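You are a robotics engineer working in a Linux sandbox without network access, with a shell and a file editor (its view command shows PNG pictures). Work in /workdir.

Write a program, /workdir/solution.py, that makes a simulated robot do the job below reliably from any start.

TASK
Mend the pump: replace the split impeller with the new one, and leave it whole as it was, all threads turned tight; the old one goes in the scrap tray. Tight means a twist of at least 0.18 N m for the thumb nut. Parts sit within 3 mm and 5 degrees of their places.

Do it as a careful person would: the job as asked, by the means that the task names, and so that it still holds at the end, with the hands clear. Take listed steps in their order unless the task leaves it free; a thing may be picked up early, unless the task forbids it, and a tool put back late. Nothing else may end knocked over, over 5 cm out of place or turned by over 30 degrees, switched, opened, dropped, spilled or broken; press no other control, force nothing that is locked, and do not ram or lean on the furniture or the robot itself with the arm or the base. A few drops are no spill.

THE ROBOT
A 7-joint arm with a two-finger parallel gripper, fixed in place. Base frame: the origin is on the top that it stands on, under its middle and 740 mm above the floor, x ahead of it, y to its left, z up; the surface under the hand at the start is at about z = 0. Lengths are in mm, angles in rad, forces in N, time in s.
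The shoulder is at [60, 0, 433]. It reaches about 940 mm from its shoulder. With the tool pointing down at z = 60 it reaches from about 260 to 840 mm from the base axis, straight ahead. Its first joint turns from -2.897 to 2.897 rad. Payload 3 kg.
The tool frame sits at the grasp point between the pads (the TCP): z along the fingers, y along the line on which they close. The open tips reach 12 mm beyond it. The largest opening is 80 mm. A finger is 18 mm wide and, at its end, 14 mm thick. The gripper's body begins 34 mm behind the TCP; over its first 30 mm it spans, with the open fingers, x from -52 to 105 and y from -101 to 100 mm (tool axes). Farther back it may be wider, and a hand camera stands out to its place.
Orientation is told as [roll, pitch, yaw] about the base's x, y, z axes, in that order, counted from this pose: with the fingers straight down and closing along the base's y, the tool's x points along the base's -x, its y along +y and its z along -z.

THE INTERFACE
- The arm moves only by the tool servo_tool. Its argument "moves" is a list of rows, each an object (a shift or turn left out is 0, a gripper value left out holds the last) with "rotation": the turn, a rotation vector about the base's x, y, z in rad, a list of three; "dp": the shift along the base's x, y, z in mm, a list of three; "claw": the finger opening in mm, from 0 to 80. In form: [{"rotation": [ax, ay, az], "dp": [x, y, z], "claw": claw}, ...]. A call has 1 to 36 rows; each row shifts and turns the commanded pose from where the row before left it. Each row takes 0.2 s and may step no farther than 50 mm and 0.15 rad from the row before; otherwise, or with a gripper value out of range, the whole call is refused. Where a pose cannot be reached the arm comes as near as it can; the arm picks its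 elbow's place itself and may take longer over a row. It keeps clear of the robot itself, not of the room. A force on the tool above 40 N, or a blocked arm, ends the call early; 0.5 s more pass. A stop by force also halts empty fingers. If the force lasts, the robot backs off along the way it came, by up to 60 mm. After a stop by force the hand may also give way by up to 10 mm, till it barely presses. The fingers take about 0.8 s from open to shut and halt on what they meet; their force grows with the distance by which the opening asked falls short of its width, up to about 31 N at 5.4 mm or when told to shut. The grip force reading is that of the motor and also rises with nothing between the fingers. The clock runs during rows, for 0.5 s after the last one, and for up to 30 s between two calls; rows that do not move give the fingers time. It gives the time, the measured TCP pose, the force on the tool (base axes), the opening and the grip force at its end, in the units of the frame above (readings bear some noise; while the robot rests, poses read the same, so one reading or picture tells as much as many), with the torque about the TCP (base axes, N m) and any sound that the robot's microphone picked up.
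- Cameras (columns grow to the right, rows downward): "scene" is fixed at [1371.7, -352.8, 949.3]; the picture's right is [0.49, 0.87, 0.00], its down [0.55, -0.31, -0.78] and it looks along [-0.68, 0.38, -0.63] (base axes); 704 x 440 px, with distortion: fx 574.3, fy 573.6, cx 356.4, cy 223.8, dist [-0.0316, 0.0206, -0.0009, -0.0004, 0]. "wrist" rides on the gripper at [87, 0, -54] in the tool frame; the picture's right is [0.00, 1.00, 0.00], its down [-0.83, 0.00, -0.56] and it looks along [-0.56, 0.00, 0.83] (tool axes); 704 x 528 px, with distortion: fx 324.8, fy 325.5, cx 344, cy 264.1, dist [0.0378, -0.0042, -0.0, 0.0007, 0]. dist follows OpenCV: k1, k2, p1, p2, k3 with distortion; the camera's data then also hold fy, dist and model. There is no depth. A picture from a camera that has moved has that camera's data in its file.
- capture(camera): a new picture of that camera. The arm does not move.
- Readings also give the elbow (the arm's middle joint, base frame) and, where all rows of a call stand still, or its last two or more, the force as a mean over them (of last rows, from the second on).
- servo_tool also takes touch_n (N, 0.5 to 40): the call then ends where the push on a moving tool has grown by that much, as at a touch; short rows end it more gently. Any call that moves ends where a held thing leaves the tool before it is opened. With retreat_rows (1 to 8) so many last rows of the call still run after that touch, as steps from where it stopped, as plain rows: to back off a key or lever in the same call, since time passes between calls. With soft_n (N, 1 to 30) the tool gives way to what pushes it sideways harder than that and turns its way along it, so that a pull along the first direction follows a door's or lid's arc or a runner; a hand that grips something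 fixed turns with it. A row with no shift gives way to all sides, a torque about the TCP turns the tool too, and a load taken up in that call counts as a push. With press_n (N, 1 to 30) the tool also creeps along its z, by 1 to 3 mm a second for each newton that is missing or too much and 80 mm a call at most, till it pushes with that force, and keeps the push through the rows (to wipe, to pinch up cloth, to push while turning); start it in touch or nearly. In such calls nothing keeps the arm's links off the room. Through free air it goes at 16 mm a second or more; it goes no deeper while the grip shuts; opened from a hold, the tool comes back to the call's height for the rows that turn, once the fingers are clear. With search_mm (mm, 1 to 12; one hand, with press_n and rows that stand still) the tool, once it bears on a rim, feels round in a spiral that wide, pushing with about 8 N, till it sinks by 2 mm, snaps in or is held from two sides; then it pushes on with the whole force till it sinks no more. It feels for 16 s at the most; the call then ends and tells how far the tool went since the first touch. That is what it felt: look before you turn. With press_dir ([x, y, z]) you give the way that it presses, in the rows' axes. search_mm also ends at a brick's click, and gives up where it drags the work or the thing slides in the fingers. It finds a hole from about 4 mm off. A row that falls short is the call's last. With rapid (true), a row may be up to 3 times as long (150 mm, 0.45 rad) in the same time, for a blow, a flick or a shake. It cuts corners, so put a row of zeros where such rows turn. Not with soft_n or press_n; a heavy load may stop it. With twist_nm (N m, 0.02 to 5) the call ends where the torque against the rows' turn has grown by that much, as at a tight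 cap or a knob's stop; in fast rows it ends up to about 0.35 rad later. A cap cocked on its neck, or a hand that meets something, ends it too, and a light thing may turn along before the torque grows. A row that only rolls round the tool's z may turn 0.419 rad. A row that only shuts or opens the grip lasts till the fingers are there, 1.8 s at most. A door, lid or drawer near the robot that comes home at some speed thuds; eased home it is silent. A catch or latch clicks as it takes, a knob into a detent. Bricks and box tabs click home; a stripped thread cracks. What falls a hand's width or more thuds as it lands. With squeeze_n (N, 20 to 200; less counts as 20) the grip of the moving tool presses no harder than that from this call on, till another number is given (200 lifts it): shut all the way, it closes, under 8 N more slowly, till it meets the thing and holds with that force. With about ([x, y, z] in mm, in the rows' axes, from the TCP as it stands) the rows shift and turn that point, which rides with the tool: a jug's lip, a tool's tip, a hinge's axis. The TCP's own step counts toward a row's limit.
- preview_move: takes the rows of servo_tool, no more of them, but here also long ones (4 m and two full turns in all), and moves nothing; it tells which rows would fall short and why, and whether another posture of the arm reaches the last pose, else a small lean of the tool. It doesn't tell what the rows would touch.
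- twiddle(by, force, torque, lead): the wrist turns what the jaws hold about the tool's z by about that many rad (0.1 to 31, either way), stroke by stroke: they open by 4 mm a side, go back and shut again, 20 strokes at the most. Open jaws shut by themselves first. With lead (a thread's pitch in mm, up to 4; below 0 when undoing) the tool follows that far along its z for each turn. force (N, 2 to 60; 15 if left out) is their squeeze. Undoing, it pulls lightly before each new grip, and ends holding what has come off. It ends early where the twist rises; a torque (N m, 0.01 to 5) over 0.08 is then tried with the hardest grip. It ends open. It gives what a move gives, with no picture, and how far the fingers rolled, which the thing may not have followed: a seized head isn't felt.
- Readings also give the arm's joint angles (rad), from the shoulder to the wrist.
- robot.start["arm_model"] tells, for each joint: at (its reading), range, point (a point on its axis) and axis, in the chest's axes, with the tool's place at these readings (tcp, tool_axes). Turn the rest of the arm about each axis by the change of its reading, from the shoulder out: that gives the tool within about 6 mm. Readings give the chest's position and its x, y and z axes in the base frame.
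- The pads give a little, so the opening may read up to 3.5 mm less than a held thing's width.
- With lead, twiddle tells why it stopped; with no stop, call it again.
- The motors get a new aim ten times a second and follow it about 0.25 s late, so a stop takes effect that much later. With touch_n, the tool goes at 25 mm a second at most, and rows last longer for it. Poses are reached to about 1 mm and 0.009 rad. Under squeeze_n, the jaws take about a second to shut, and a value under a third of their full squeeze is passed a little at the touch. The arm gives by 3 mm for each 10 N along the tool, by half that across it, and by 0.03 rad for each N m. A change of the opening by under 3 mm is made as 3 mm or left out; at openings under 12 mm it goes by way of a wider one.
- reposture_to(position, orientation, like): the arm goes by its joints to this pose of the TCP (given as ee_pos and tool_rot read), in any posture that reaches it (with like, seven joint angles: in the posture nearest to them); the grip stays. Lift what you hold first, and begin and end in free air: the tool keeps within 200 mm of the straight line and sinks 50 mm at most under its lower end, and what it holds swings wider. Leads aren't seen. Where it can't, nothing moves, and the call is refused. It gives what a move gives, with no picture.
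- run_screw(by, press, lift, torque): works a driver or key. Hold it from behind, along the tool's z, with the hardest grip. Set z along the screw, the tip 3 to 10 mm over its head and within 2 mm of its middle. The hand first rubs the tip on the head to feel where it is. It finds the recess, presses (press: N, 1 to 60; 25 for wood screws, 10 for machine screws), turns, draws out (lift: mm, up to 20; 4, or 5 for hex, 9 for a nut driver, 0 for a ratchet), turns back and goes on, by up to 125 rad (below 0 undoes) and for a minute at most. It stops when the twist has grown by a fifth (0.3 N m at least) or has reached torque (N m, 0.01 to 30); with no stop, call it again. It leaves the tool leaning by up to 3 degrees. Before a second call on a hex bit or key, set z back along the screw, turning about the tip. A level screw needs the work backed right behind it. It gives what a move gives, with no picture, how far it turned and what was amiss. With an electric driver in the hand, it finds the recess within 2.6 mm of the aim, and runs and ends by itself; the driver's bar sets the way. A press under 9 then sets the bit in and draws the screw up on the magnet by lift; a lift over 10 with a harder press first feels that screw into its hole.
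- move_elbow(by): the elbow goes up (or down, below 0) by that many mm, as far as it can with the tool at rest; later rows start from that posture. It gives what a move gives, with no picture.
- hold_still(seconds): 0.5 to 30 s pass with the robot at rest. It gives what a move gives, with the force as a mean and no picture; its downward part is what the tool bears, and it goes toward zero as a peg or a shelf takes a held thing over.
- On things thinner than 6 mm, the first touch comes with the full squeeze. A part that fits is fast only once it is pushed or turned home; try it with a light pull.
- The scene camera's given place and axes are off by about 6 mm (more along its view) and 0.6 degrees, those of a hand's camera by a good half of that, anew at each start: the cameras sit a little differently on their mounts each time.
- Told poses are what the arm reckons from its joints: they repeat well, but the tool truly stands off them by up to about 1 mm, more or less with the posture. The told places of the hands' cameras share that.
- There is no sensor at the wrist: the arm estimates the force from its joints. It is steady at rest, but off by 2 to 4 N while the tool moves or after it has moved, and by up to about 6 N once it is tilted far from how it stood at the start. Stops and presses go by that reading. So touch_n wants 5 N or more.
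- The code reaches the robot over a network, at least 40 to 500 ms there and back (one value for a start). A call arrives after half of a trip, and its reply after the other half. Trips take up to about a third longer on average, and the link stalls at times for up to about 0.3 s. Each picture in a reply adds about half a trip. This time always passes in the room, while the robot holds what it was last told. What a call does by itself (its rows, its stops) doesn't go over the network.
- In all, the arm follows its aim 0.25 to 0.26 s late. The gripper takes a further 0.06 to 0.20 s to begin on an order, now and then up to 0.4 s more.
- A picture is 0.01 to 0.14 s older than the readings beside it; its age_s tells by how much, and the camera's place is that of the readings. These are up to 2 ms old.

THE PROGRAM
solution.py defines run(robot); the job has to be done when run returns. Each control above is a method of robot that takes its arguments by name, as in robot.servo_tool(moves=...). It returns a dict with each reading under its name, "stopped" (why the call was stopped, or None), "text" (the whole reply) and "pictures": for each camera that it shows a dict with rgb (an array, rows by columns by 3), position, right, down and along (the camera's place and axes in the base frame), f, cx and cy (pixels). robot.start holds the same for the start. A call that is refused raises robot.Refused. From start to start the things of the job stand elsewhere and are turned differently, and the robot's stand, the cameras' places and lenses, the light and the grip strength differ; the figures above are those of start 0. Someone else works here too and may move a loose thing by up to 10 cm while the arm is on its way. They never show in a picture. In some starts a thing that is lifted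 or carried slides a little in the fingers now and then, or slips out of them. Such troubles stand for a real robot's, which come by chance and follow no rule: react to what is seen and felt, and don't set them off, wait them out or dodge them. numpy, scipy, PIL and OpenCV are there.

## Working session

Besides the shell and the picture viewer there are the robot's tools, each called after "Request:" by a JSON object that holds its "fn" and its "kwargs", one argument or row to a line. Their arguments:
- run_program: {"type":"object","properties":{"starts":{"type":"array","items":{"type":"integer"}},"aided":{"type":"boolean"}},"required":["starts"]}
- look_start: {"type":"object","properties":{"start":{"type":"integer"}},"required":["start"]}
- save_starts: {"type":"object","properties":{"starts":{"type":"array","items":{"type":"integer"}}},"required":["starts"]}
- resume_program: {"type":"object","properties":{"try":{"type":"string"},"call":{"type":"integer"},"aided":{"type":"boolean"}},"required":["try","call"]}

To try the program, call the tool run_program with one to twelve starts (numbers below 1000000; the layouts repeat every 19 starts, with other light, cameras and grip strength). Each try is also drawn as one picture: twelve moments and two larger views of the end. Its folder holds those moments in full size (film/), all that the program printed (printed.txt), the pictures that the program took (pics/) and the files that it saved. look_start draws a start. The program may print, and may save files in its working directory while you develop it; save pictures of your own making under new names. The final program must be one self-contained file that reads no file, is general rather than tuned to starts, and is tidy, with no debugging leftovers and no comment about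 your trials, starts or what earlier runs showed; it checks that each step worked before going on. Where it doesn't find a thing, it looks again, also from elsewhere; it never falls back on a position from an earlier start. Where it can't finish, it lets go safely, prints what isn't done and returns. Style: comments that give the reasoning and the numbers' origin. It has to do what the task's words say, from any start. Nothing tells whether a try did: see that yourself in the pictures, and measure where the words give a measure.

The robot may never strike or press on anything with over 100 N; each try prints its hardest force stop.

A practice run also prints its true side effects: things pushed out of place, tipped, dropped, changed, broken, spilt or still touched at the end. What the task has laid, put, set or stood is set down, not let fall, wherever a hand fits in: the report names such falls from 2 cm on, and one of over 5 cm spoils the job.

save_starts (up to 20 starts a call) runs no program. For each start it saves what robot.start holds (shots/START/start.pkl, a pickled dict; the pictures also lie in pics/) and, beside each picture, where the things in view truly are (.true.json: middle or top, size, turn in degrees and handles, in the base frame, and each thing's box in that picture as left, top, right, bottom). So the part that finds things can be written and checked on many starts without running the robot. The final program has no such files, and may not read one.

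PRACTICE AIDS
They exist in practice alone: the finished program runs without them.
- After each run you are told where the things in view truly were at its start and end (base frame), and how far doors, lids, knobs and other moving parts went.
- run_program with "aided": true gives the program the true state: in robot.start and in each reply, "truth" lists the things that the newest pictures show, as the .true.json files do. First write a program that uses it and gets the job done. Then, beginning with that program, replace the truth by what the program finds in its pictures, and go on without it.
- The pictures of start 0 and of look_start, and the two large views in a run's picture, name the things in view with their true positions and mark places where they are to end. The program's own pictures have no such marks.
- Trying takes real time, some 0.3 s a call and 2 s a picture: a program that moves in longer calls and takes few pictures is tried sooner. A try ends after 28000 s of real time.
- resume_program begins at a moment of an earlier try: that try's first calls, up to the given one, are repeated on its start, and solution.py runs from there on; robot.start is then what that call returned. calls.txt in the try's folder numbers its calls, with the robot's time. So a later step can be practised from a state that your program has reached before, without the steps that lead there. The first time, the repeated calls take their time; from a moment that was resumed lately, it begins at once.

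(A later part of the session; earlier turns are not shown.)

```bash
cd /workdir; cat src/30_vision.py src/40_arm.py
```

```text
# --------------------------------------------------------------------------
# Seeing
# --------------------------------------------------------------------------

TONE = np.float32([[1, -1, 0], [0, -1, 1], [1 / 3] * 3]).T  # from the logs of red, green and blue to a colour as told above


class View:
    """A picture with its camera's pose and lens. `hand` is what of the robot shows in it."""

    def __init__(self, picture, hand=NOTHING, mount=np.eye(4), wood=None):
        axes = np.array([picture[key] for key in ('right', 'down', 'along')]).T
        self.camera = pose(picture['position'], Rotation.from_matrix(axes).as_rotvec()) @ mount
        self.lens = np.array([[picture['f'], 0, picture['cx']], [0, picture['fy'], picture['cy']], [0, 0, 1]])
        self.distortion = np.array(picture['dist'], float)
        rgb = picture['rgb'].astype(np.float32)
        self.size = np.array(rgb.shape[1::-1])
        self.image = cv2.GaussianBlur(rgb, (0, 0), 0.6)  # just enough to calm the grain
        self.hand, self.open = hand, ~self.silhouette(hand)
        smooth = cv2.GaussianBlur(rgb, (0, 0), 1.0)
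        self.logs, self.burnt = np.log(smooth + 4), smooth > 248
        self.wood, self.likenesses = self.table_tone(wood), {}

    @property
    def eye(self):
        return self.camera[:3, 3]

    def table_tone(self, known):
        """The table is the yellowest large area within reach: start there and move to the nearest mode."""
        v, u = np.mgrid[0:self.size[1]:6, 0:self.size[0]:6].reshape(2, -1)
        near = np.linalg.norm(self.onto(np.c_[u, v], 0), axis=1) < 1000
        tones = self.logs[v, u][near & self.open[v, u] & ~self.burnt[v, u].any(1)] @ TONE
        mode = known
        if known is None:
            mode = np.median(tones[tones[:, 1] <= np.percentile(tones[:, 1], 25)], axis=0)
        for _ in range(4):
            alike = np.linalg.norm((tones - mode)[:, :2], axis=1) < 0.06
            if alike.sum() > 200:
                mode = np.median(tones[alike], axis=0)
        return mode.astype(np.float32)

    def project(self, points, camera=None):
        q = apply(inverse(self.camera if camera is None else camera), points)
        x, y = (q[..., k] / np.maximum(q[..., 2], 1e-3) for k in (0, 1))
        k1, k2, p1, p2, k3 = self.distortion
        r = np.minimum(x * x + y * y, 3)  # the lens's polynomial holds only within the picture
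        gain = 1 + r * (k1 + r * (k2 + r * k3)) + 2 * (p1 * y + p2 * x).clip(-0.1, 0.1)
        return np.stack([x * gain + p2 * r, y * gain + p1 * r], -1) * self.lens.diagonal()[:2] + self.lens[:2, 2]

    def onto(self, pixels, z):
        """Where the rays of these pixels meet the level plane at height z."""
        flat = cv2.undistortPoints(np.array(pixels, float).reshape(-1, 1, 2), self.lens, self.distortion)[:, 0]
        rays = np.c_[flat, np.ones(len(flat))] @ self.camera[:3, :3].T
        return self.eye + rays * ((z - self.eye[2]) / np.minimum(rays[:, 2:], -1e-3))

    def sample(self, image, points):
        """The image's values at these places; NaN for those out of view or behind the hand."""
        uv = self.project(points)
        u, v = np.moveaxis(np.rint(uv.clip(0, self.size - 1)).astype(int), -1, 0)
        return np.where(((uv >= 0) & (uv <= self.size - 1)).all(-1) & self.open[v, u], image[v, u], np.nan)

    def silhouette(self, shape, rim=0):
        mask = np.zeros(self.size[::-1], np.uint8)
        for solid in shape.solids:
            corners = self.project(solid.corners()).clip(-5000, 5000)
            cv2.fillConvexPoly(mask, cv2.convexHull(np.rint(corners * 8).astype(np.int32)), 1, shift=3)
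        return (cv2.dilate(mask, np.ones((2 * rim + 1, 2 * rim + 1))) if rim else mask) > 0

    def likeness(self, colour):
        """From 0 to 1, how near each pixel is to this colour. A burnt-out
        channel may really be up to a quarter brighter, if that suits the colour."""
        if colour not in self.likenesses:
            tone = self.wood + np.float32(colour[:3])
            levels = self.logs - np.float32([tone[0], 0, tone[1]])  # all three alike where the hue is right
            logs = self.logs + self.burnt * np.minimum(levels.max(2, keepdims=True) - levels, 0.22)
            off = np.square((logs @ TONE - tone) / np.float32(colour[3:4] + colour[3:]))
            self.likenesses[colour] = np.exp(-np.square(off.sum(2)))
        return self.likenesses[colour]

    def edges_near(self, pixels, normals, reach):
        """For each pixel: how far along its normal the likeliest edge within `reach` lies, and its contrast."""
        steps = np.arange(-reach - 1, reach + 1.01, 0.5)
        profile = 0
        for side in (-1, 0, 1):  # averaged over three lines side by side
            at = (pixels + side * normals[:, ::-1] * (-1, 1))[:, None] + steps[:, None] * normals[:, None]
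            profile = profile + cv2.remap(self.image, at.astype(np.float32), None, cv2.INTER_LINEAR) / 3
        slope = np.linalg.norm(profile[:, 2:] - profile[:, :-2], axis=2)
        before, here, after, steps = slope[:, :-2], slope[:, 1:-1], slope[:, 2:], steps[2:-2]
        merit = (here >= before) * (here >= after) * np.sqrt(here) * np.exp(-(steps / reach) ** 2)
        best = np.arange(len(pixels)), merit.argmax(1)
        a, b, c = before[best], here[best], after[best]
        return steps[best[1]] + 0.25 * (a - c) / np.minimum(a - 2 * b + c, -1e-6), b * (merit[best] > 0)

    def match_edges(self, shape, others, reach):
        """The shape's visible edge points, with their normals in the picture, their offsets to the
        picture's edges, and a weight from 0 (grain) to 1 (a clear edge)."""
        points, tangents = shape.curves(self.eye)
        pixels = self.project(points)
        along = self.project(points + 0.1 * tangents) - pixels
        length = np.linalg.norm(along, axis=1)
        keep = ((pixels > 5) & (pixels < self.size - 6)).all(1) & (length > 0.3 * np.median(length))
        keep[keep] = ~(shape + others + self.hand).hides(self.eye, points[keep])
        if not keep.any():
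            return np.zeros((0, 3)), np.zeros((0, 2)), np.zeros(0), np.zeros(0)
        normals = along[keep, ::-1] * (1, -1) / length[keep, None]
        offsets, contrast = self.edges_near(pixels[keep], normals, reach)
        return points[keep], normals, offsets, np.clip((contrast - 2.5) / 6, 0, 1)


def best_first(rated):
    """Sorts tuples that begin with a rating."""
    return sorted(rated, key=lambda item: -item[0])


def fit(shape, guess, spread, views, others=NOTHING, reaches=(8, 5, 3, 2, 1.5), axes=None, mount_spread=None):
    """Move a shape from `guess` till its edges lie on the pictures' edges.

    `spread` is how far off the guess may be: three shifts and three turns, along the base's axes or those
    of the pose `axes`. `reaches` is how many pixels each round looks for edges. With `mount_spread` the
    camera's seat on the hand is fitted as well. Returns the pose, the share of its edges that were
    found, and the seat's error."""
    axes = pose(guess[:3, 3]) if axes is None else axes
    sigma = np.r_[spread, [] if mount_spread is None else mount_spread]
    x = np.zeros(len(sigma))  # the unknowns, in units of their spreads

    def state(x):
        step = np.r_[x * sigma, np.zeros(6)]
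        return axes @ pose(step[:3], step[3:6]) @ inverse(axes) @ guess, pose(step[6:9], step[9:12])

    cameras = [view.camera for view in views]
    for reach in reaches:
        (T, mount), slopes, offsets, weights = state(x), [], [], []
        nearby = [state(x + 1e-3 * unit) for unit in np.eye(len(x))]
        for view, camera in zip(views, cameras):
            view.camera = camera @ mount
            points, normals, offset, weight = view.match_edges(shape.at(T), others, reach)
            own, pixels = apply(inverse(T), points), view.project(points)
            slopes.append(np.stack([((view.project(apply(U, own), camera @ m) - pixels) * normals).sum(1) / 1e-3
                                    for U, m in nearby], 1))
            offsets.append(offset)
            weights.append(weight)
            view.camera = camera
        J, offsets, weights = np.vstack(slopes), np.concatenate(offsets), np.concatenate(weights)
        step = np.zeros(len(x))
        for _ in range(6):  # reweighted least squares: edges of other things get little say
            w = weights / (1 + (3 * (J @ step - offsets) / reach) ** 2) ** 2
            step = np.linalg.solve((J.T * w) @ J + np.eye(len(x)), (J.T * w) @ offsets - x)
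        x += step
    T, mount = state(x)
    found = (weights * (np.abs(J @ step - offsets) < 0.9)).sum() / max(len(weights), 40)
    return T, found, mount


def colour_match(shape, views, others=NOTHING):
    """From 0 to 1, how well the visible faces have the shape's colours; each colour counts alike."""
    scores = []
    for colour in {solid.colour for solid in shape.solids} - {None}:
        points = Shape([solid for solid in shape.solids if solid.colour == colour]).skin(6)
        values = np.array([view.sample(view.likeness(colour), points) for view in views])
        values[np.array([(shape + others).hides(view.eye, points) for view in views])] = np.nan
        scores.append(np.nansum(values) / max(np.isfinite(values).sum(), 5))
    return np.prod(scores) ** (1 / len(scores))


def pump_guesses(views):
    """Poses at which the whole pump may stand, best first: wherever two red spots are as far apart as
    its two knobs. The leaflet shows such spots too, so each guess is rated by the pump's colours."""
    guesses = []
    for view in views:
        _, _, stats, centres = cv2.connectedComponentsWithStats((view.likeness(RED) > 0.5).astype(np.uint8))
        spots = view.onto(centres, 124)[:, :2]  # the height of the red of a seated nut
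        area = stats[:, 4] * (np.linalg.norm(view.onto(centres, 124) - view.eye, axis=1) / view.lens[0, 0]) ** 2
        spots = spots[(area > 150) & (area < 1500) & (np.linalg.norm(spots, axis=1) < 1000)]  # a nut shows 400 to 700 mm^2
        for a in spots:
            for b in spots:
                if abs(np.linalg.norm(a - b) - 80) < 16:
                    guesses.append(upright(*(a + b) / 2, yaw=np.arctan2(*(a - b)[::-1]) - 45 * DEG))
    return best_first((colour_match(WHOLE_PUMP.at(T), views), T) for T in guesses)


CELL = 5.0
PLAN = np.stack(np.meshgrid(*2 * [np.arange(-950, 951, CELL)], 0.0), -1)[:, :, 0]  # the table, as far as the arm reaches


def footprint(points):
    """The cells of PLAN that lie under these points."""
    cells = np.zeros(PLAN.shape[:2], bool)
    cells[tuple(np.rint((points[:, 1::-1] - PLAN[0, 0, :2]) / CELL).astype(int).clip(0, len(PLAN) - 1).T)] = True
    return cells


def looks_of(colour, points, views, known):
    """Per view, how near each place looks to the colour; NaN where it is out of sight or behind a known thing."""
    return np.array([view.sample(np.where(view.silhouette(known, 3), np.nan, view.likeness(colour)), points)
                     for view in views])


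def bare_table(views):
    """The cells of PLAN that show wood from at least one side, and the whole top, which is their hull."""
    patches, _ = ndimage.label(ndimage.binary_opening((looks_of(WOOD, PLAN, views, NOTHING) > 0.5).any(0)))
    bare = patches == 1 + np.bincount(patches.ravel(), minlength=2)[1:].argmax()
    top = np.zeros(bare.shape, np.uint8)
    if bare.any():
        cv2.fillConvexPoly(top, cv2.convexHull(cv2.findNonZero(bare.astype(np.uint8))), 1)
    return bare, ndimage.binary_erosion(top, iterations=3)


def clutter(views, known):
    """Points on whatever else stands on the table. Each cell that never shows wood is built up as long as no
    view sees the table through it, and one shows something that is not known (or none can see it at all)."""
    def is_filled(points):
        looks = looks_of(WOOD, points, views, known)
        return (looks <= 0.5).any(0) & ~(looks > 0.5).any(0)

    standing, points = ndimage.binary_opening(is_filled(PLAN), np.ones((3, 3))), []
    for z in np.arange(15.0, 300, 15):
        below = standing.copy()
        level = PLAN[below] + (0, 0, z)
        standing[below] = is_filled(level) | np.isnan(looks_of(WOOD, level, views, NOTHING)).all(0)
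        points.append(PLAN[below & ~ndimage.binary_erosion(standing, border_value=1)] + (0, 0, z))
    return np.vstack(points)


def find_leaflet(views, bare, top):
    """The leaflet's pose, or None. Its lower edge has bare table before it and none behind it;
    its whole outline then has wood just outside and none just inside."""
    x, y = np.meshgrid(*2 * [np.arange(-43, 44) * CELL])
    guesses = []
    for yaw in np.arange(0, 360, 3) * DEG:
        u, v = np.abs(x * np.cos(yaw) + y * np.sin(yaw)), y * np.cos(yaw) - x * np.sin(yaw)
        strips = (bare, (u < 210) & (abs(v + 9) < 7)), (top & ~bare, (u < 210) & (abs(v - 13) < 11))
        score = sum(cv2.filter2D(np.float32(cells), -1, strip / strip.sum()) for cells, strip in strips)
        guesses.append((score.max(), upright(*PLAN[np.unravel_index(score.argmax(), score.shape)], yaw)))
    rims = [np.vstack([P[::4] for P, _ in outline([(-u, -v), (u, -v), (u, 299 + v), (-u, 299 + v)], 0)])
            for u, v in ((213, 3), (207, -3))]
    for _, T in best_first(guesses)[:10]:
        for steps in ((12, 3, 0.015), (3, 1.5, 0.004)):
            near = [T @ upright(u, v, 0, yaw) for u, v, yaw in np.mgrid[-8:9, -4:5, -3:4].reshape(3, -1).T * steps]
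            outside, inside = (looks_of(WOOD, np.array([apply(U @ LEAFLET_CARD, rim) for U in near]), views, NOTHING)
                               for rim in rims)
            T = near[np.nansum(outside - 2 * inside, axis=(0, 2)).argmax()]
        T, found, _ = fit(LEAFLET, T, (3, 3, 1, 0.01, 0.01, 0.01), views, reaches=(6, 6, 4, 3, 2))
        if found > 0.5 and colour_match(LEAFLET.at(T), views) > 0.4:
            return T
    return None


def slide_over(view, shape, evidence):
    """Slide the shape's outline over a picture of evidence for it. Returns how well it fills
    the best place near by (inside less around, up to 1), and by how many pixels it has to move."""
    inside = view.silhouette(shape).astype(np.uint8)
    u, v, w, h = cv2.boundingRect(inside)
    if w * h < 30:
        return 0.0, np.zeros(2)
    rim, play = 2 + (w + h) // 20, (w + h) // 5
    inside = np.pad(inside[v:v + h, u:u + w], rim)
    around = cv2.dilate(inside, np.ones((2 * rim + 1, 2 * rim + 1))) - inside
    window = cv2.warpAffine(evidence, np.float32([[1, 0, rim + play - u], [0, 1, rim + play - v]]),
                            (w + 2 * (rim + play), h + 2 * (rim + play)), flags=cv2.INTER_NEAREST, borderValue=np.nan)
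    pattern = np.float32(inside / inside.sum() - around / around.sum())
    _, score, _, at = cv2.minMaxLoc(cv2.matchTemplate(np.nan_to_num(window, nan=0.4), pattern, cv2.TM_CCORR))
    return score, np.subtract(at, play)


def meet(views, pixels, z, spread):
    """The point that these pixels show, if it lies within about `spread` of height z."""
    at, above = (np.array([view.onto(pixel, z + up)[0] for view, pixel in zip(views, pixels)]) for up in (0, 1))
    slope = above - at
    apart, spreading = at - at.mean(0), slope - slope.mean(0)
    rise = -(apart * spreading).sum() / ((spreading ** 2).sum() + (2 / spread) ** 2)  # a ray is good to 2 mm
    return (at + rise * slope).mean(0)


def try_outline(thing, T, spread, evidence):
    """Shift a pose to where its outline best fills the pictures of evidence, one for each view: (score, pose)."""
    shape, middle = thing.shape.at(T), apply(T, thing.middle)
    scores, moves = zip(*(slide_over(view, shape, picture) for view, picture in evidence.items()))
    pixels = [view.project(middle) + move for view, move in zip(evidence, moves)]
    return np.mean(scores), shifted(T, meet(list(evidence), pixels, middle[2], spread) - middle)


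def refine_outline(thing, guess, spread, evidence):
    """Turn a guess about its middle by ever smaller steps, as long as its outline gains."""
    for step in np.array([10, 10, 5, 5]) * DEG:
        for turn in np.vstack([np.eye(3), -np.eye(3)]) * step:
            T = guess[1] @ pose(thing.middle, turn) @ pose(-thing.middle)
            guess = best_first([guess, try_outline(thing, T, spread, evidence)])[0]
    return guess


def outline_guesses(thing, lies, spread, area, views, known, blind):
    """Where in `area` a thing may be, if it has about one of the poses `lies` but for a shift: (score, pose), best first.

    Its colour speaks for it; so, if less, does all that is neither wood nor a `known` thing; and what `blind` covers
    tells nothing. Blobs of its size are picked on the plan, and tried with its outline in the views that show them best."""
    evidence = {view: np.maximum(view.likeness(thing.colour), 0.7 * (1 - view.likeness(WOOD)) * ~view.silhouette(known, 3))
                for view in views}
    for view in views:
        evidence[view][view.silhouette(blind, 3) | ~view.open] = np.nan
    level = PLAN + (0, 0, apply(lies[0], thing.middle)[2])
    looks = np.array([view.sample(evidence[view], level) for view in views])
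    plan = np.nansum(looks, axis=0) / np.maximum(np.isfinite(looks).sum(0), 1)
    blobs = np.subtract(*(ndimage.gaussian_filter(plan, share * thing.radius / CELL) for share in (0.5, 1.1)))
    peaks = np.argwhere((blobs == ndimage.maximum_filter(blobs, 7)) & (blobs > 0.06) & area)
    guesses = []
    for cell in sorted(map(tuple, peaks), key=lambda cell: -blobs[cell])[:6]:
        square = level[cell] + np.mgrid[-1:2, -1:2, :1].reshape(3, -1).T * thing.radius
        shown = {view: np.isfinite(view.sample(evidence[view], square)).sum() for view in views}
        ranked = sorted(views, key=lambda view: (-shown[view], np.linalg.norm(view.eye - level[cell])))
        best = {view: evidence[view] for view in ranked[:3] if shown[view] >= shown[ranked[0]] - 2}
        here = best_first(try_outline(thing, shifted(lie, PLAN[cell]), spread, best) for lie in lies)[:6]
        if here[0][0] > 0.2 and colour_match(thing.shape.at(here[0][1]), views, known) > 0.08:
            flat = np.sin(tilt_of(lies[0])) < 0.01
            guesses += here if flat else [refine_outline(thing, guess, spread, best) for guess in here[:4]]
    return best_first(guess for guess in guesses if guess[0] > 0.2)


# --------------------------------------------------------------------------
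# Moving
# --------------------------------------------------------------------------

class Trouble(Exception):
    """A step did not go as it should."""


class DeadEnd(Trouble):
    """And there is no use in trying it again."""


SHOULDER = np.array([60.0, 0.0, 433.0])
# The hand's twist is its yaw against the direction in which the arm points. The last joint
# lets it go from -2.08 to 3.65 rad; 0.3 is kept free at each end for the elbow's wandering.
TWIST_MIDDLE, TWIST_SPAN = 0.785, 2.56
NEAR, FAR = 330.0, 720.0  # between these radii from the shoulder the hand can point down at any height used
HIGH = 380.0  # at this height of the TCP the hand clears everything, the 265 mm tall leaflet too
LOW = 180.0  # and at this one, a load clears the pump
CRAMPED = -6.0  # the least clearance() that is taken where there is no better
STILL = {'dp': [0, 0, 0]}


def stance(tool):
    """A tool pose as (radius, direction, height, twist, lean about x, lean about y).
    Going evenly from one twist to another never leads through the last joint's stop."""
    x, y, _ = tool[:3, 3] - SHOULDER
    lean = np.cross((0, 0, 1), -tool[:3, 2]) / np.sinc(lean_of(tool) / np.pi)
    direction = np.arctan2(y, x)
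    twist = yaw_of(pose(turn=-lean) @ tool @ FINGERS_DOWN) - direction
    return np.array([np.hypot(x, y), direction, tool[2, 3], wrap(twist - TWIST_MIDDLE) + TWIST_MIDDLE, *lean[:2]])


def twist_of(tool):
    return stance(tool)[3]


def bearing(place):
    """The radius and direction of a place, seen from the shoulder."""
    return stance(pose(place) @ FINGERS_DOWN)[:2]


def tool_at(radius, direction, height, twist, lean_x=0.0, lean_y=0.0):
    at = SHOULDER[0] + radius * np.cos(direction), radius * np.sin(direction), height
    return pose(at, (lean_x, lean_y, 0)) @ upright(yaw=direction + twist) @ FINGERS_DOWN


def wrist_of(tool):
    """The wrist's middle: by the arm's model, 207 mm behind the TCP and 88 mm in toward the robot."""
    along = tool[:3, 2]
    outward = np.cross(along, np.cross((0, 0, 1), tool[:3, 3] - SHOULDER))
    return tool[:3, 3] - 207 * along - 88 * outward / np.linalg.norm(outward)


def within_reach(tool):
    """The arm's two long links hold the wrist from 212 to 719 mm off the shoulder.
    Leaning by more than 55 degrees would bring the wrist down on the table."""
    return (lean_of(tool) < 55 * DEG and 200 < np.linalg.norm(wrist_of(tool) - SHOULDER) < 708
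            and abs(twist_of(tool) - TWIST_MIDDLE) < TWIST_SPAN)


def kept_out(tool):
    """The pose, moved outward if need be till its wrist is 216 mm off the shoulder. To come nearer,
    the arm would swing its elbow far to one side, and from there it may not find its way on."""
    x, y, z = wrist_of(tool) - SHOULDER
    lack = np.sqrt(max(216 ** 2 - z ** 2, 0)) - np.hypot(x, y)
    return shifted(tool, np.array([x, y, 0]) * max(lack, 0) / np.hypot(x, y))


def rows_along(poses, stride=40.0, turn=0.14):
    """servo_tool's rows through these poses: at most `stride` mm and `turn` rad each."""
    rows = []
    for a, b in zip(poses, poses[1:]):
        shift, rotation = b[:3, 3] - a[:3, 3], turn_of(b @ inverse(a))
        n = max(1, int(np.ceil(max(np.linalg.norm(shift) / stride, np.linalg.norm(rotation) / turn))))
        rows += [{'dp': list(shift / n), 'rotation': list(rotation / n)}] * n
    return rows


def between(A, B):
    """Poses on the way from A to B, about one row apart. The way is straight, so that it stays over
    the table, but where it would come nearer to the shoulder than NEAR, it bends round."""
    a, b = stance(A), stance(B)
    length = np.linalg.norm([b[0] - a[0], (b[1] - a[1]) * max(a[0], b[0]), b[2] - a[2]])
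    turn = abs(b[1] + b[3] - a[1] - a[3]) + np.linalg.norm(b[4:] - a[4:])
    n = max(1, int(np.ceil(max(length / 38, turn / 0.135))))
    way = np.linspace(a, b, n + 1)[1:]
    x, y, _ = (np.linspace(A[:3, 3], B[:3, 3], n + 1)[1:] - SHOULDER).T
    way[:, 0] = np.maximum(np.hypot(x, y), np.minimum(way[:, 0], NEAR))
    if abs(b[1] - a[1]) < 2.6:  # else the straight line passes close by the robot, or behind it
        way[:, 1] = np.arctan2(y, x)
    return [kept_out(tool_at(*c)) for c in way]


def clearance(tool, opening, points, load=NOTHING):
    """How much room the hand has to these points and to the table, beyond what it should have: 1.5 mm for
    the fingers and their load, whose places are known well, and 8 mm for the body and the wrist (3 mm to
    the table, which is known exactly). What the fingers lack counts fourfold, so that -6 still means clear."""
    near = points[np.abs(points - tool[:3, 3]).max(1) < 330]
    own = np.vstack([apply(inverse(tool), near), [0, 0, 500]])
    own = own[(np.abs(own[:, :2]).max(1) < 150) & (own[:, 2] > -190)]
    tips, wrist = fingers(opening), wrist_of(tool)
    low_tips, low_body = (apply(tool, shape.corners())[:, 2].min() for shape in (tips, PALM))
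    fine = min((tips + load).distance(own).min(), low_tips, low_body - 1.5) - 1.5
    round_wrist = min(np.linalg.norm(near - wrist, axis=1).min(initial=500) - 100, wrist[2] - 65)
    return min(4 * fine, min(PALM.distance(own).min(), round_wrist) - 8)


class Arm:
    def __init__(self, robot):
        self.robot = robot
        self.read(robot.start)

    def read(self, reply):
        turn = Rotation.from_euler('xyz', reply['tool_rot']).as_rotvec()
        self.tool = pose(reply['ee_pos'], turn) @ FINGERS_DOWN
        self.opening, self.torque, self.joints = reply['grip_width'], reply['moment'][2], reply['joint angles']

    def run(self, rows, **options):
        """Send rows, 36 a call. Returns why they were stopped, or None."""
        for k in range(0, len(rows), 36):
            try:
                reply = self.robot.servo_tool(moves=rows[k:k + 36], **options)
            except self.robot.Refused as refusal:
                raise Trouble(f'a move was refused ({refusal})')
            self.read(reply)
            if reply['stopped']:
                return reply['stopped']
        return None

    def can_reach(self, tool):
        """within_reach() is only rough for a leaning hand, so then the robot is asked."""
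        if lean_of(tool) < 0.3:
            return True
        above = raised(tool, 120)
        way = [self.tool] + between(self.tool, above)[2:-1:3] + [above, tool]
        return 'fall short' not in self.robot.preview_move(moves=rows_along(way, 1000, 3))['text']

    def follow(self, *legs, stride=40.0):
        """Go through free air along lists of poses, halting between them so that no corner is cut."""
        rows, last = [], self.tool
        for leg in filter(None, legs):
            rows += rows_along([last] + leg, stride) + [STILL]
            last = leg[-1]
        stopped = self.run(rows + [STILL])
        off = inverse(last) @ self.tool
        if stopped or np.linalg.norm(off[:3, 3]) > 20 or np.linalg.norm(turn_of(off)) > 0.15:
            raise Trouble(f'the arm did not get where it was sent ({stopped or "out of reach"})')

    def lift_elbow(self):
        """Go to the posture with the elbow on top, in which the third and fifth joints stand at zero."""
        now, (_, direction, _, twist, _, _) = self.robot.hold_still(seconds=0.5), stance(self.tool)
        try:
            self.read(self.robot.reposture_to(position=now['ee_pos'], orientation=now['tool_rot'],
                                              like=[direction, 0, 0, self.joints[3], 0, self.joints[5], -twist]))
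        except self.robot.Refused as refusal:
            raise Trouble(f'the elbow cannot be lifted ({refusal})')

    def rise(self, by):
        self.follow(between(self.tool, raised(self.tool, by)))

    def trim(self, goal):
        """A short move that ends on the goal. The joints stick by up to 1 mm, so it is tried again."""
        for _ in range(3):
            self.follow([goal])
            if np.linalg.norm(self.tool[:3, 3] - goal[:3, 3]) < 0.6:
                break

    def feel(self, goal, stride=2.5, touch=12):
        """Go slowly toward the goal, and stop at a touch. The force reading wanders by 4 N while the
        arm moves, so less than 10 N would stop it in mid-air. Returns how far it fell short along its way."""
        way = goal[:3, 3] - self.tool[:3, 3]
        self.run(rows_along([self.tool, goal], stride), touch_n=touch)
        return (goal[:3, 3] - self.tool[:3, 3]) @ way / max(np.linalg.norm(way), 1e-6)

    def sink(self, goal, **options):
        """Lower a held part's bore over a pin, till a touch. If that comes more than 4 mm early, the part rides
        on the pin's tip: then the hand feels round for the bore with a light push. Returns whether it got down."""
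        if self.feel(goal, **options) > 4:
            self.run([STILL] * 5, press_n=8, search_mm=3)
        return self.tool[2, 3] < goal[2, 3] + 4

    def idle_torque(self):
        """What the torque about the vertical reads with nothing on the hand: up to 0.15 N m either way."""
        return self.robot.hold_still(seconds=2)['moment'][2]

    def grip(self, opening):
        self.run([{'claw': opening}])

    def roll(self, angle, rise=0.0, first=(), step=0.4, **options):
        """After the rows `first`, turn the hand about the vertical. A row that only rolls may turn 0.419 rad."""
        n = max(1, int(np.ceil(abs(angle) / step)))
        stopped = self.run(list(first) + [{'rotation': [0, 0, angle / n], 'dp': [0, 0, rise / n]}] * n, **options)
        if stopped:
            raise Trouble(f'the hand was stopped in turning ({stopped})')
```

```bash
cd /workdir; cat src/50_bench.py
```

```text
# --------------------------------------------------------------------------
# What is where
# --------------------------------------------------------------------------

Grasp = namedtuple('Grasp', 'pose width')  # the tool's pose in a part's frame, and the part's width there
SPARE = 17.0  # the fingers open this much wider than what they take
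RADIUS = np.linalg.norm(PLAN[..., :2] - SHOULDER[:2], axis=2)  # of each cell from the shoulder


class Thing:
    """Something loose. It looks the same after a turn by `period` (0: by any angle)."""

    def __init__(self, name, shape, colour, period):
        self.name, self.shape, self.colour, self.period = name, shape, colour, period
        self.skin, self.corners = shape.skin(4), shape.corners()
        size = np.ptp(self.corners, axis=0)
        self.radius, self.middle = size[:2].mean() / 2, np.array([0, 0, size[2] / 2])
        self.pose, self.lost = None, True  # while it is lost, the pose tells where to start looking

    def rested(self, T, place):
        """T shifted so that the thing rests on this place."""
        return shifted(T, place - np.r_[apply(T, self.middle)[:2], apply(T, self.corners)[:, 2].min()])

    def lies(self, tilt=0, floor=0.0):
        """Poses in which it rests on a floor at the origin, tilted by so many degrees in any direction."""
        flat = tilt in (0, 180)
        spins = np.arange(0, max(self.period, 1e-3), (12 if flat else 30) * DEG)
        return [self.rested(upright(yaw=yaw * DEG) @ pose(turn=(0, tilt * DEG, 0)) @ upright(yaw=spin), (0, 0, floor))
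                for spin in spins for yaw in ([0] if flat else range(0, 360, 20))]


class Part(Thing):
    """A part of the pump. `seat` is its place in the pump's frame, and `entry` how far above that it comes
    off its studs or shaft. It is taken by its `head`, or by its `foot` when it lies upside down: each is
    the TCP's height on it and its width there; `ear` is that height if it can be taken by an ear as well.
    `ways` are the hand's usual yaws on it. From a tilt of up to `rocks` it rocks back onto its foot. (Degrees.)"""

    def __init__(self, name, shape, colour, period, seat, entry, head, foot, ear=None, ways=range(0, 360, 30), rocks=55):
        super().__init__(name, shape, colour, period)
        self.seat, self.entry, self.head, self.foot = seat, entry, head, foot
        self.ear, self.ways, self.rocks = ear, ways, rocks

    def grasps(self, ways, pitch=0.0, offsets=((0, 0),), by_ear=False):
        """Grasps from these ways, with the hand pitched to either side about the line
        between its pads, and then moved by `offsets`: to the side, and back."""
        height, width = (self.ear, 18) if by_ear else self.head
        height += 9.5 * np.sin(pitch) - 12 * (1 - np.cos(pitch))  # keeps the tips' lowest corner at its height
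        if pitch >= 100 * DEG:
            height, width = self.foot[0], 18 if by_ear else self.foot[1]
        return [Grasp(centre @ upright(z=height, yaw=way * DEG) @ FINGERS_DOWN @ pose(turn=(0, side, 0))
                      @ upright(aside, 0, -back), width)
                for centre in (STUDS if by_ear else [np.eye(4)]) for way in ways
                for side in {pitch, -pitch} for aside, back in offsets]

    def allows(self, grasp):
        """Whether the hand can shut there without meeting the rest of the part."""
        hand = fingers(grasp.width) + fingers(grasp.width + SPARE) + PALM
        return hand.distance(apply(inverse(grasp.pose), self.skin)).min() > 0.2


class Bench:
    """The robot's picture of the table, and the looking and moving that keep it true."""

    def __init__(self, robot):
        self.robot, self.arm = robot, Arm(robot)
        self.mount, self.wood = np.eye(4), None  # the hand camera's seat, and the table's tone in it
        self.pump = self.leaflet = None
        self.bare = self.top = None  # the cells of PLAN that are free, and those on the table
        self.crowding = None  # for each cell, how much room the hand lacks there to turn freely
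        self.fixed = STAND.skin(12)  # points on all that is to stay where it is
        self.held = self.in_hand = None
        self.hunch = None  # the best guess of the last spot(), however poor
        # The fingertips reach 12 mm past the TCP. Each grip keeps them just clear of what lies below:
        # the cover's pipe (nuts), the cover's disc, the motor's top (chamber) and the vanes.
        self.nuts = [Part('thumb nut', NUT, RED, 0, stud @ upright(z=102), 12.5, (29.5, 26), (2, 17.2), rocks=15)
                     for stud in STUDS]
        self.cover = Part('inlet cover', COVER, CREAM, np.pi, upright(z=96), 18.5, (20, 26.5), (1, 52),
                          ear=14, ways=(15, 45, 75, 195, 225, 255))
        self.chamber = Part('pump chamber', CHAMBER, GREY, 2 * np.pi, upright(z=70), 44.5, (22, 52), (4, 52),
                            ear=22, ways=(20, 45, 200, 225))
        self.old, self.new = (Part(name, impeller(colour), colour, 60 * DEG, upright(z=73), 13.4, (26.6, 14), (1, 36))
                              for name, colour in (('split impeller', BROWN), ('new impeller', PALE)))
        self.tray = Thing('scrap tray', TRAY, DARK, np.pi)
        self.things = self.nuts + [self.cover, self.chamber, self.old, self.new, self.tray]

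    # ---- what is known

    def placed(self, without=None):
        return [thing for thing in self.things if not thing.lost and thing not in (without, self.held)]

    def load(self):
        """The held part's shape in the tool's frame."""
        return self.held.shape.at(self.in_hand) if self.held else NOTHING

    def known(self, without=None):
        """The shapes of all that is known, where it is."""
        shapes = [thing.shape.at(thing.pose) for thing in self.placed(without)] + [MOTOR.at(self.pump)]
        if self.leaflet is not None:
            shapes.append(LEAFLET.at(self.leaflet))
        if self.held is not without:
            shapes.append(self.load().at(self.arm.tool))
        return sum(shapes, NOTHING)

    def obstacles(self, without=None):
        return np.vstack([self.fixed] + [apply(thing.pose, thing.skin) for thing in self.placed(without)])

    def is_on_pump(self, thing):
        return gap(thing.pose, self.pump) < 65 and thing.pose[2, 3] > 55

    def off_seat(self, part):
        """The part's pose, told from its seat."""
        return inverse(self.pump @ part.seat) @ part.pose

    def is_home(self, part):
        """Within the 3 mm and 5 degrees asked for, less what the pictures may be off. (Too low it can only seem.)"""
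        off = self.off_seat(part)
        spin = abs(wrap(yaw_of(off), part.period)) if part.period else 0
        return np.hypot(*off[:2, 3]) < 2.3 and -3 < off[2, 3] < 2 and max(tilt_of(off), spin) < 4 * DEG

    def is_in_tray(self, thing):
        x, y, z = apply(inverse(self.tray.pose) @ thing.pose, thing.middle)
        return abs(x) < 52 and abs(y) < 37 and z < 28

    # ---- getting about

    def station(self, place):
        """The bearing of the nearest place over which the hand can turn freely."""
        cost = np.linalg.norm(PLAN[..., :2] - place[:2], axis=2) + 30 * self.crowding
        return bearing(PLAN[np.unravel_index(cost.argmin(), cost.shape)])

    def routes(self, start, goal):
        """Ways up, across and down, the lowest first. The hand turns as it goes, or else only out in the open."""
        for height in np.arange(np.clip(max(start[2, 3], goal[2, 3]), 100, 400), 420, 20):
            ends = [raised(T, height - T[2, 3]) for T in (start, goal)]
            yield [start, *ends, goal]
            stops = [tool_at(*self.station(T[:3, 3]), *stance(T)[2:]) for T in ends]
            if max(map(gap, ends, stops)) > 20:
                yield [start, ends[0], *stops, ends[1], goal]

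    def travel(self, goal):
        """Go to the goal by the first route that leaves 8 mm of extra room all the way, even if the load
        slides down by 7 mm. Across, hand and load stay above anything loose (a cotton reel is 56 mm
        tall), wherever it has been moved to. A load goes at 100 mm/s: should it slip out, it lands near by."""
        start, points, load = self.arm.tool, self.obstacles(), self.load() + self.load().at(upright(z=7))
        rated = []
        for route in self.routes(start, goal):
            legs = list(map(between, route, route[1:]))
            room = min(clearance(T, self.arm.opening, points, load) for T in sum(legs[1:-1], [route[1]]))
            rated.append((room, legs))
            if room > 8:
                break
        room, legs = max(rated, key=lambda route: route[0])
        if room < min(CRAMPED, clearance(start, self.arm.opening, points)):
            raise Trouble('there is no free way for the hand')
        self.arm.follow(*legs, stride=20 if self.held else 40)

    def unwind(self):
        """Work near the robot makes the elbow wander to one side. Left there, the third joint comes to its
        stop at 2.86 rad. In the usual posture it stays within 1.2; beyond that the arm is reset, high up."""
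        if abs(self.arm.joints[2]) > 1.2:
            self.travel(tool_at(*self.station(self.arm.tool[:3, 3]), HIGH, TWIST_MIDDLE))
            self.arm.lift_elbow()

    def look(self, hiding=NOTHING):
        """A picture of the hand's camera. Until its seat is known, the fingers may show 2.5 mm off."""
        picture = self.robot.capture(camera='wrist')['pictures']['wrist']
        hand = fingers(self.arm.opening, 2.5 if self.pump is None else 1.5) + hiding
        view = View(picture, hand.at(self.arm.tool), self.mount, self.wood)
        if self.wood is not None:
            self.wood = view.wood
        return view

    def look_round(self, place, height):
        """Four pictures, a quarter turn of the hand apart; from higher up if the hand has no room to turn."""
        twists, points, (radius, direction) = [-1.55, 0.0, 1.57, 3.1], self.obstacles(), self.station(place)
        if twist_of(self.arm.tool) > TWIST_MIDDLE:
            twists.reverse()
        while height < HIGH and any(clearance(tool_at(radius, direction, height, twist), self.arm.opening, points,
                                              self.load()) < 10 for twist in np.arange(0, 6.3, 0.3)):
            height += 20
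        views = []
        for twist in twists:
            self.travel(tool_at(radius, direction, height, twist))
            views.append(self.look(self.load()))
        return views

    # ---- the first look over the table

    def map_table(self, views):
        """The hand sweeps 125 mm as it turns. It needs that and some more from the robot's
        stand, and from the table's edge, where a wall may stand."""
        self.bare, self.top = bare_table(views)
        room = np.minimum(ndimage.distance_transform_edt(self.top) * CELL, STAND.distance(PLAN + (0, 0, 50)))
        self.crowding = np.maximum(150 - room, 0) + np.abs(RADIUS - RADIUS.clip(NEAR, FAR))

    def stations(self):
        """Places 300 mm apart all over the table, as far as the arm reaches; the nearest first."""
        places = PLAN[::60, ::60][(self.top & (RADIUS > 200) & (RADIUS < 850))[::60, ::60]]
        return sorted(places, key=lambda place: np.linalg.norm(place - self.arm.tool[:3, 3]))

    def survey(self):
        """Find the pump, settle the camera's seat on it, and map the table."""
        arm, pictures = self.arm, self.robot.start['pictures']
        first = [View(pictures['scene']), View(pictures['wrist'], fingers(arm.opening, 2.5).at(arm.tool))]
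        self.map_table(first)
        hints = [bearing(T[:3, 3]) for score, T in pump_guesses(first)[:1] if score > 0.35]
        # 70 mm off the pump's axis, so that these views and the near ones don't all turn about one line.
        hints = [tool_at(radius + (70 if radius < 470 else -70), direction, 0, 0)[:3, 3] for radius, direction in hints]
        for place in hints + self.stations():
            views = self.look_round(place, HIGH)
            if any(score > 0.25 and self.calibrate([guess], views, np.geomspace(30, 2, 24))
                   for score, guess in pump_guesses(views)[:4]):
                self.wood = np.median([view.wood for view in views], axis=0)
                views += self.look_round(self.pump[:3, 3], 215)
                # Only the outlet and the arrow tell the pump's front from its back.
                if self.calibrate([self.pump, self.pump @ upright(yaw=np.pi)], views, np.geomspace(10, 1.5, 12)):
                    break
        else:
            raise Trouble('the pump was not found')
        for part in self.nuts + [self.cover, self.chamber, self.old]:
            part.pose, part.lost = self.pump @ part.seat, False
        newest = views
        for place in self.stations() + [None]:
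            self.map_table(views)
            if self.leaflet is None:
                self.leaflet = find_leaflet(views, self.bare, self.top)
            missing = [thing for thing in (self.tray, self.new) if thing.lost and not self.spot(thing, newest)]
            if not missing:
                break
            if place is None:
                raise Trouble(f'the {missing[0].name} was not found')
            newest = self.look_round(place, HIGH)
            views = views + newest
        others = clutter(views, self.known() + STAND + ARM_FOOT)
        self.top &= ~ndimage.binary_dilation(footprint(others[others[:, 2] > 20]), iterations=2)  # no part can lie there
        self.fixed = np.vstack([self.fixed, others, MOTOR.at(self.pump).skin(4)]
                               + ([] if self.leaflet is None else [LEAFLET.at(self.leaflet).skin(7)]))

    def calibrate(self, guesses, views, reaches):
        """Fit the whole pump and the camera's seat together. The seat is said to be off by some 3 mm
        (more along the view) and 0.3 degrees. A true fit finds 0.7 to 0.9 of the edges, a false one under 0.6."""
        fits = [fit(WHOLE_PUMP, T, (6, 6, 0.7, 0.002, 0.002, 0.08), views, reaches=reaches,
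                    mount_spread=(2, 2, 4, 0.005, 0.005, 0.005)) for T in guesses]
        T, found, mount = max(fits, key=lambda item: item[1])
        if found > 0.62:
            self.pump, self.mount = T, self.mount @ mount
            for view in views:
                view.camera = view.camera @ mount
        return found > 0.62

    # ---- finding things again

    def guesses(self, thing, views, known, fallen):
        """Likely poses of a thing, each with the spread of its fit. What has fallen may lie any way up
        (leaning on an edge, on its side, on its rim and head, on its head), on the pump too. Among so many
        poses only a steep view can tell, so it is looked for no farther off than the camera is high."""
        eye = np.mean([view.eye for view in views], axis=0)
        area = self.top & (np.linalg.norm(PLAN[..., :2] - eye[:2], axis=2) < (eye[2] if fallen else np.inf))
        tall = Shape([solid for solid in known.solids if solid.colour not in (BLUE, DARK)])  # all but plate and tray
        standing = outline_guesses(thing, thing.lies(), 0.7, area, views, known, tall)
        guesses = [(score, T, (4, 4, 0.7, 0.01, 0.01, 0.15)) for score, T in standing[:6]]
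        if not fallen or thing is self.tray:
            return guesses
        alike = Shape([solid for solid in known.solids if solid.colour in (thing.colour, PALE)])
        over_pump = area & (np.linalg.norm(PLAN - self.pump[:3, 3], axis=2) < 55)
        floors = [(4, 4, area, tall), (thing.seat[2, 3], 12, over_pump, alike), (STUD_TIP, 12, over_pump, alike)]
        for floor, spread, area, blind in floors:
            for tilt in (0, 25, 80, 140, 180):
                found = outline_guesses(thing, thing.lies(tilt, floor), spread, area, views, known, blind)
                guesses += [(score, T, (4, 4, spread, 0.15, 0.15, 0.15)) for score, T in found[:3]]
        fallen_back = [(0.7, raised(self.pump @ thing.seat @ upright(yaw=spin), lift), (3, 3, 5, 0.1, 0.1, 0.15))
                       for lift in np.arange(0, thing.entry + 1, 6) if over_pump.any()
                       for spin in (np.arange(3) * 20 * DEG if 0 < thing.period < 2 else [0])]
        return best_first(guesses)[:24] + fallen_back

    def spot(self, thing, views, fallen=False):
        """Search these views for a thing. A guess is rated by its outline, its edges and its colour together."""
        known, merit, best = self.known(thing), 0.0, None
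        for score, T, spread in self.guesses(thing, views, known, fallen):
            T, found, _ = fit(thing.shape, T, spread, views, known, (8, 6, 4, 3, 2, 1.5), pose(apply(T, thing.middle)))
            rating = found ** 2 * np.sqrt(score * colour_match(thing.shape.at(T), views, known))
            if rating > merit and apply(T, thing.corners)[:, 2].min() > -5:  # nothing reaches into the table
                merit, best = rating, T
        self.hunch = best
        if merit < 0.13:  # the thing itself rates 0.15 to 0.6, look-alikes 0.11 at most
            return False
        if thing.pose is not None and thing.period:  # of the poses that look alike, keep the nearest to the last
            off = yaw_of(inverse(thing.pose) @ best)
            best = best @ upright(yaw=wrap(off, thing.period) - off)
        thing.pose, thing.lost = levelled(best) if tilt_of(best) < 3 * DEG else best, False
        return True

    def search(self, thing):
        """Look for a lost thing round the place where it was last, then from higher up, then all over the table; from
        high up, each hunch gets a closer look. Things near it are looked over as well: one may have been moved or hit."""
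        looks = [(thing.pose[:3, 3], LOW)] + [(place, HIGH) for place in [thing.pose[:3, 3]] + self.stations()]
        while looks:
            place, height = looks.pop(0)
            try:
                views = self.look_round(place, height)
            except Trouble:
                continue
            if self.spot(thing, views, fallen=True):
                for other in self.placed(thing):
                    if gap(other.pose, self.arm.tool) < 200 and not self.is_on_pump(other) and not self.sight(other, views):
                        self.spot(other, views, fallen=True)
                return views
            if height == HIGH and self.hunch is not None:
                looks.insert(0, (self.hunch[:3, 3], LOW))
        raise DeadEnd(f'the {thing.name} cannot be found')

    def match(self, thing, views, guesses, spread, axes=None):
        """Fit a thing from each guess till one fits well. Returns the best pose, or None. Its colour
        is asked for only where there is doubt, because a near view may show mostly sheen or shade."""
        others, best = self.known(thing), (0.0, None)
        for guess in guesses:
            T, found, _ = fit(thing.shape, guess, spread, views, others, (10, 7, 5, 3, 2, 1.5), axes)
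            if thing in (self.old, self.new):  # the fit may have caught the wrong side of a vane, 6 degrees off
                T, found, _ = max((fit(thing.shape, T @ upright(yaw=spin * DEG), spread, views, others, (3, 2, 1.5), axes)
                                   for spin in (0, -6, 6)), key=lambda item: item[1])
            if found > best[0] and (found > 0.7 or thing is self.held or colour_match(thing.shape.at(T), views, others) > 0.08):
                best = found, T
            if best[0] > 0.62:
                break
        return best[1] if best[0] > 0.42 else None

    def refit_pump(self, views):
        """The arm's told pose is off by up to 1 mm, and differently in each posture. So the pump is placed
        anew in each near picture, along with what sits on it."""
        riders = [thing for thing in self.placed() if self.is_on_pump(thing)]
        shape = sum((thing.shape.at(inverse(self.pump) @ thing.pose) for thing in riders), MOTOR)
        T, found, _ = fit(shape, self.pump, (1, 1, 0.4, 0.001, 0.001, 0.008), views,
                          self.load().at(self.arm.tool), (5, 4, 3, 2, 1.5))
        if found > 0.4:
            for thing in riders:
                thing.pose = levelled(T) @ inverse(self.pump) @ thing.pose
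            self.pump = levelled(T)

    def sight(self, thing, views):
        """Update the pose of a thing that ought to be in these near views. False if it isn't there."""
        if self.is_on_pump(thing):
            self.refit_pump(views)
            if self.is_home(thing):
                return True
        standing = tilt_of(thing.pose) < 3 * DEG
        spread = (3, 3, 0.2, 1e-3, 1e-3, 0.1) if standing else (3, 3, 0.5, 0.05, 0.05, 0.1)
        guesses = [shifted(thing.pose, (x, y, 0)) for x, y in ((0, 0), (4, 0), (-4, 0), (0, 4), (0, -4))]
        T = self.match(thing, views, guesses, spread, pose(apply(thing.pose, thing.middle)))
        if T is not None:
            thing.pose = levelled(T) if standing else T
        return T is not None or self.spot(thing, views)

    def sight_held(self, view):
        """Update the held part's pose in the hand; False if it can't be made out. It stays midway between the pads, but
        may have slid along them, spun, or swung about the line between them. Under 3 degrees of swing is the fit's error."""
        tool, part = self.arm.tool, self.held
        changes = [((0, 0, 0), 0, 0), ((0, 0, 5), 0, 0), ((4, 0, 0), 0, 0), ((-4, 0, 0), 0, 0), ((0, 0, 10), 0, 0),
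                   *(((0, 0, 2), swing, 0) for swing in (0.17, -0.17, 0.35, -0.35)),
                   *(((0, 0, 2), 0, spin) for spin in (0.2, -0.2, 0.4, -0.4) if part.period)]
        guesses = [tool @ pose(shift, (0, swing, 0)) @ self.in_hand @ upright(yaw=spin) for shift, swing, spin in changes]
        T = self.match(part, [view], guesses, (2, 0.7, 3, 0.002, 0.05, 0.05), tool)
        if T is None:
            return False
        swing = turn_of(inverse(tool) @ T @ inverse(self.in_hand))[1]
        if abs(swing) < 3 * DEG:
            T, _, _ = fit(part.shape, tool @ pose(turn=(0, -swing, 0)) @ inverse(tool) @ T,
                          (0.5, 0.5, 1, 1e-3, 1e-3, 0.02), [view], self.known(part), (4, 3, 2, 1.5), tool)
        self.in_hand = inverse(tool) @ T
        return True
```

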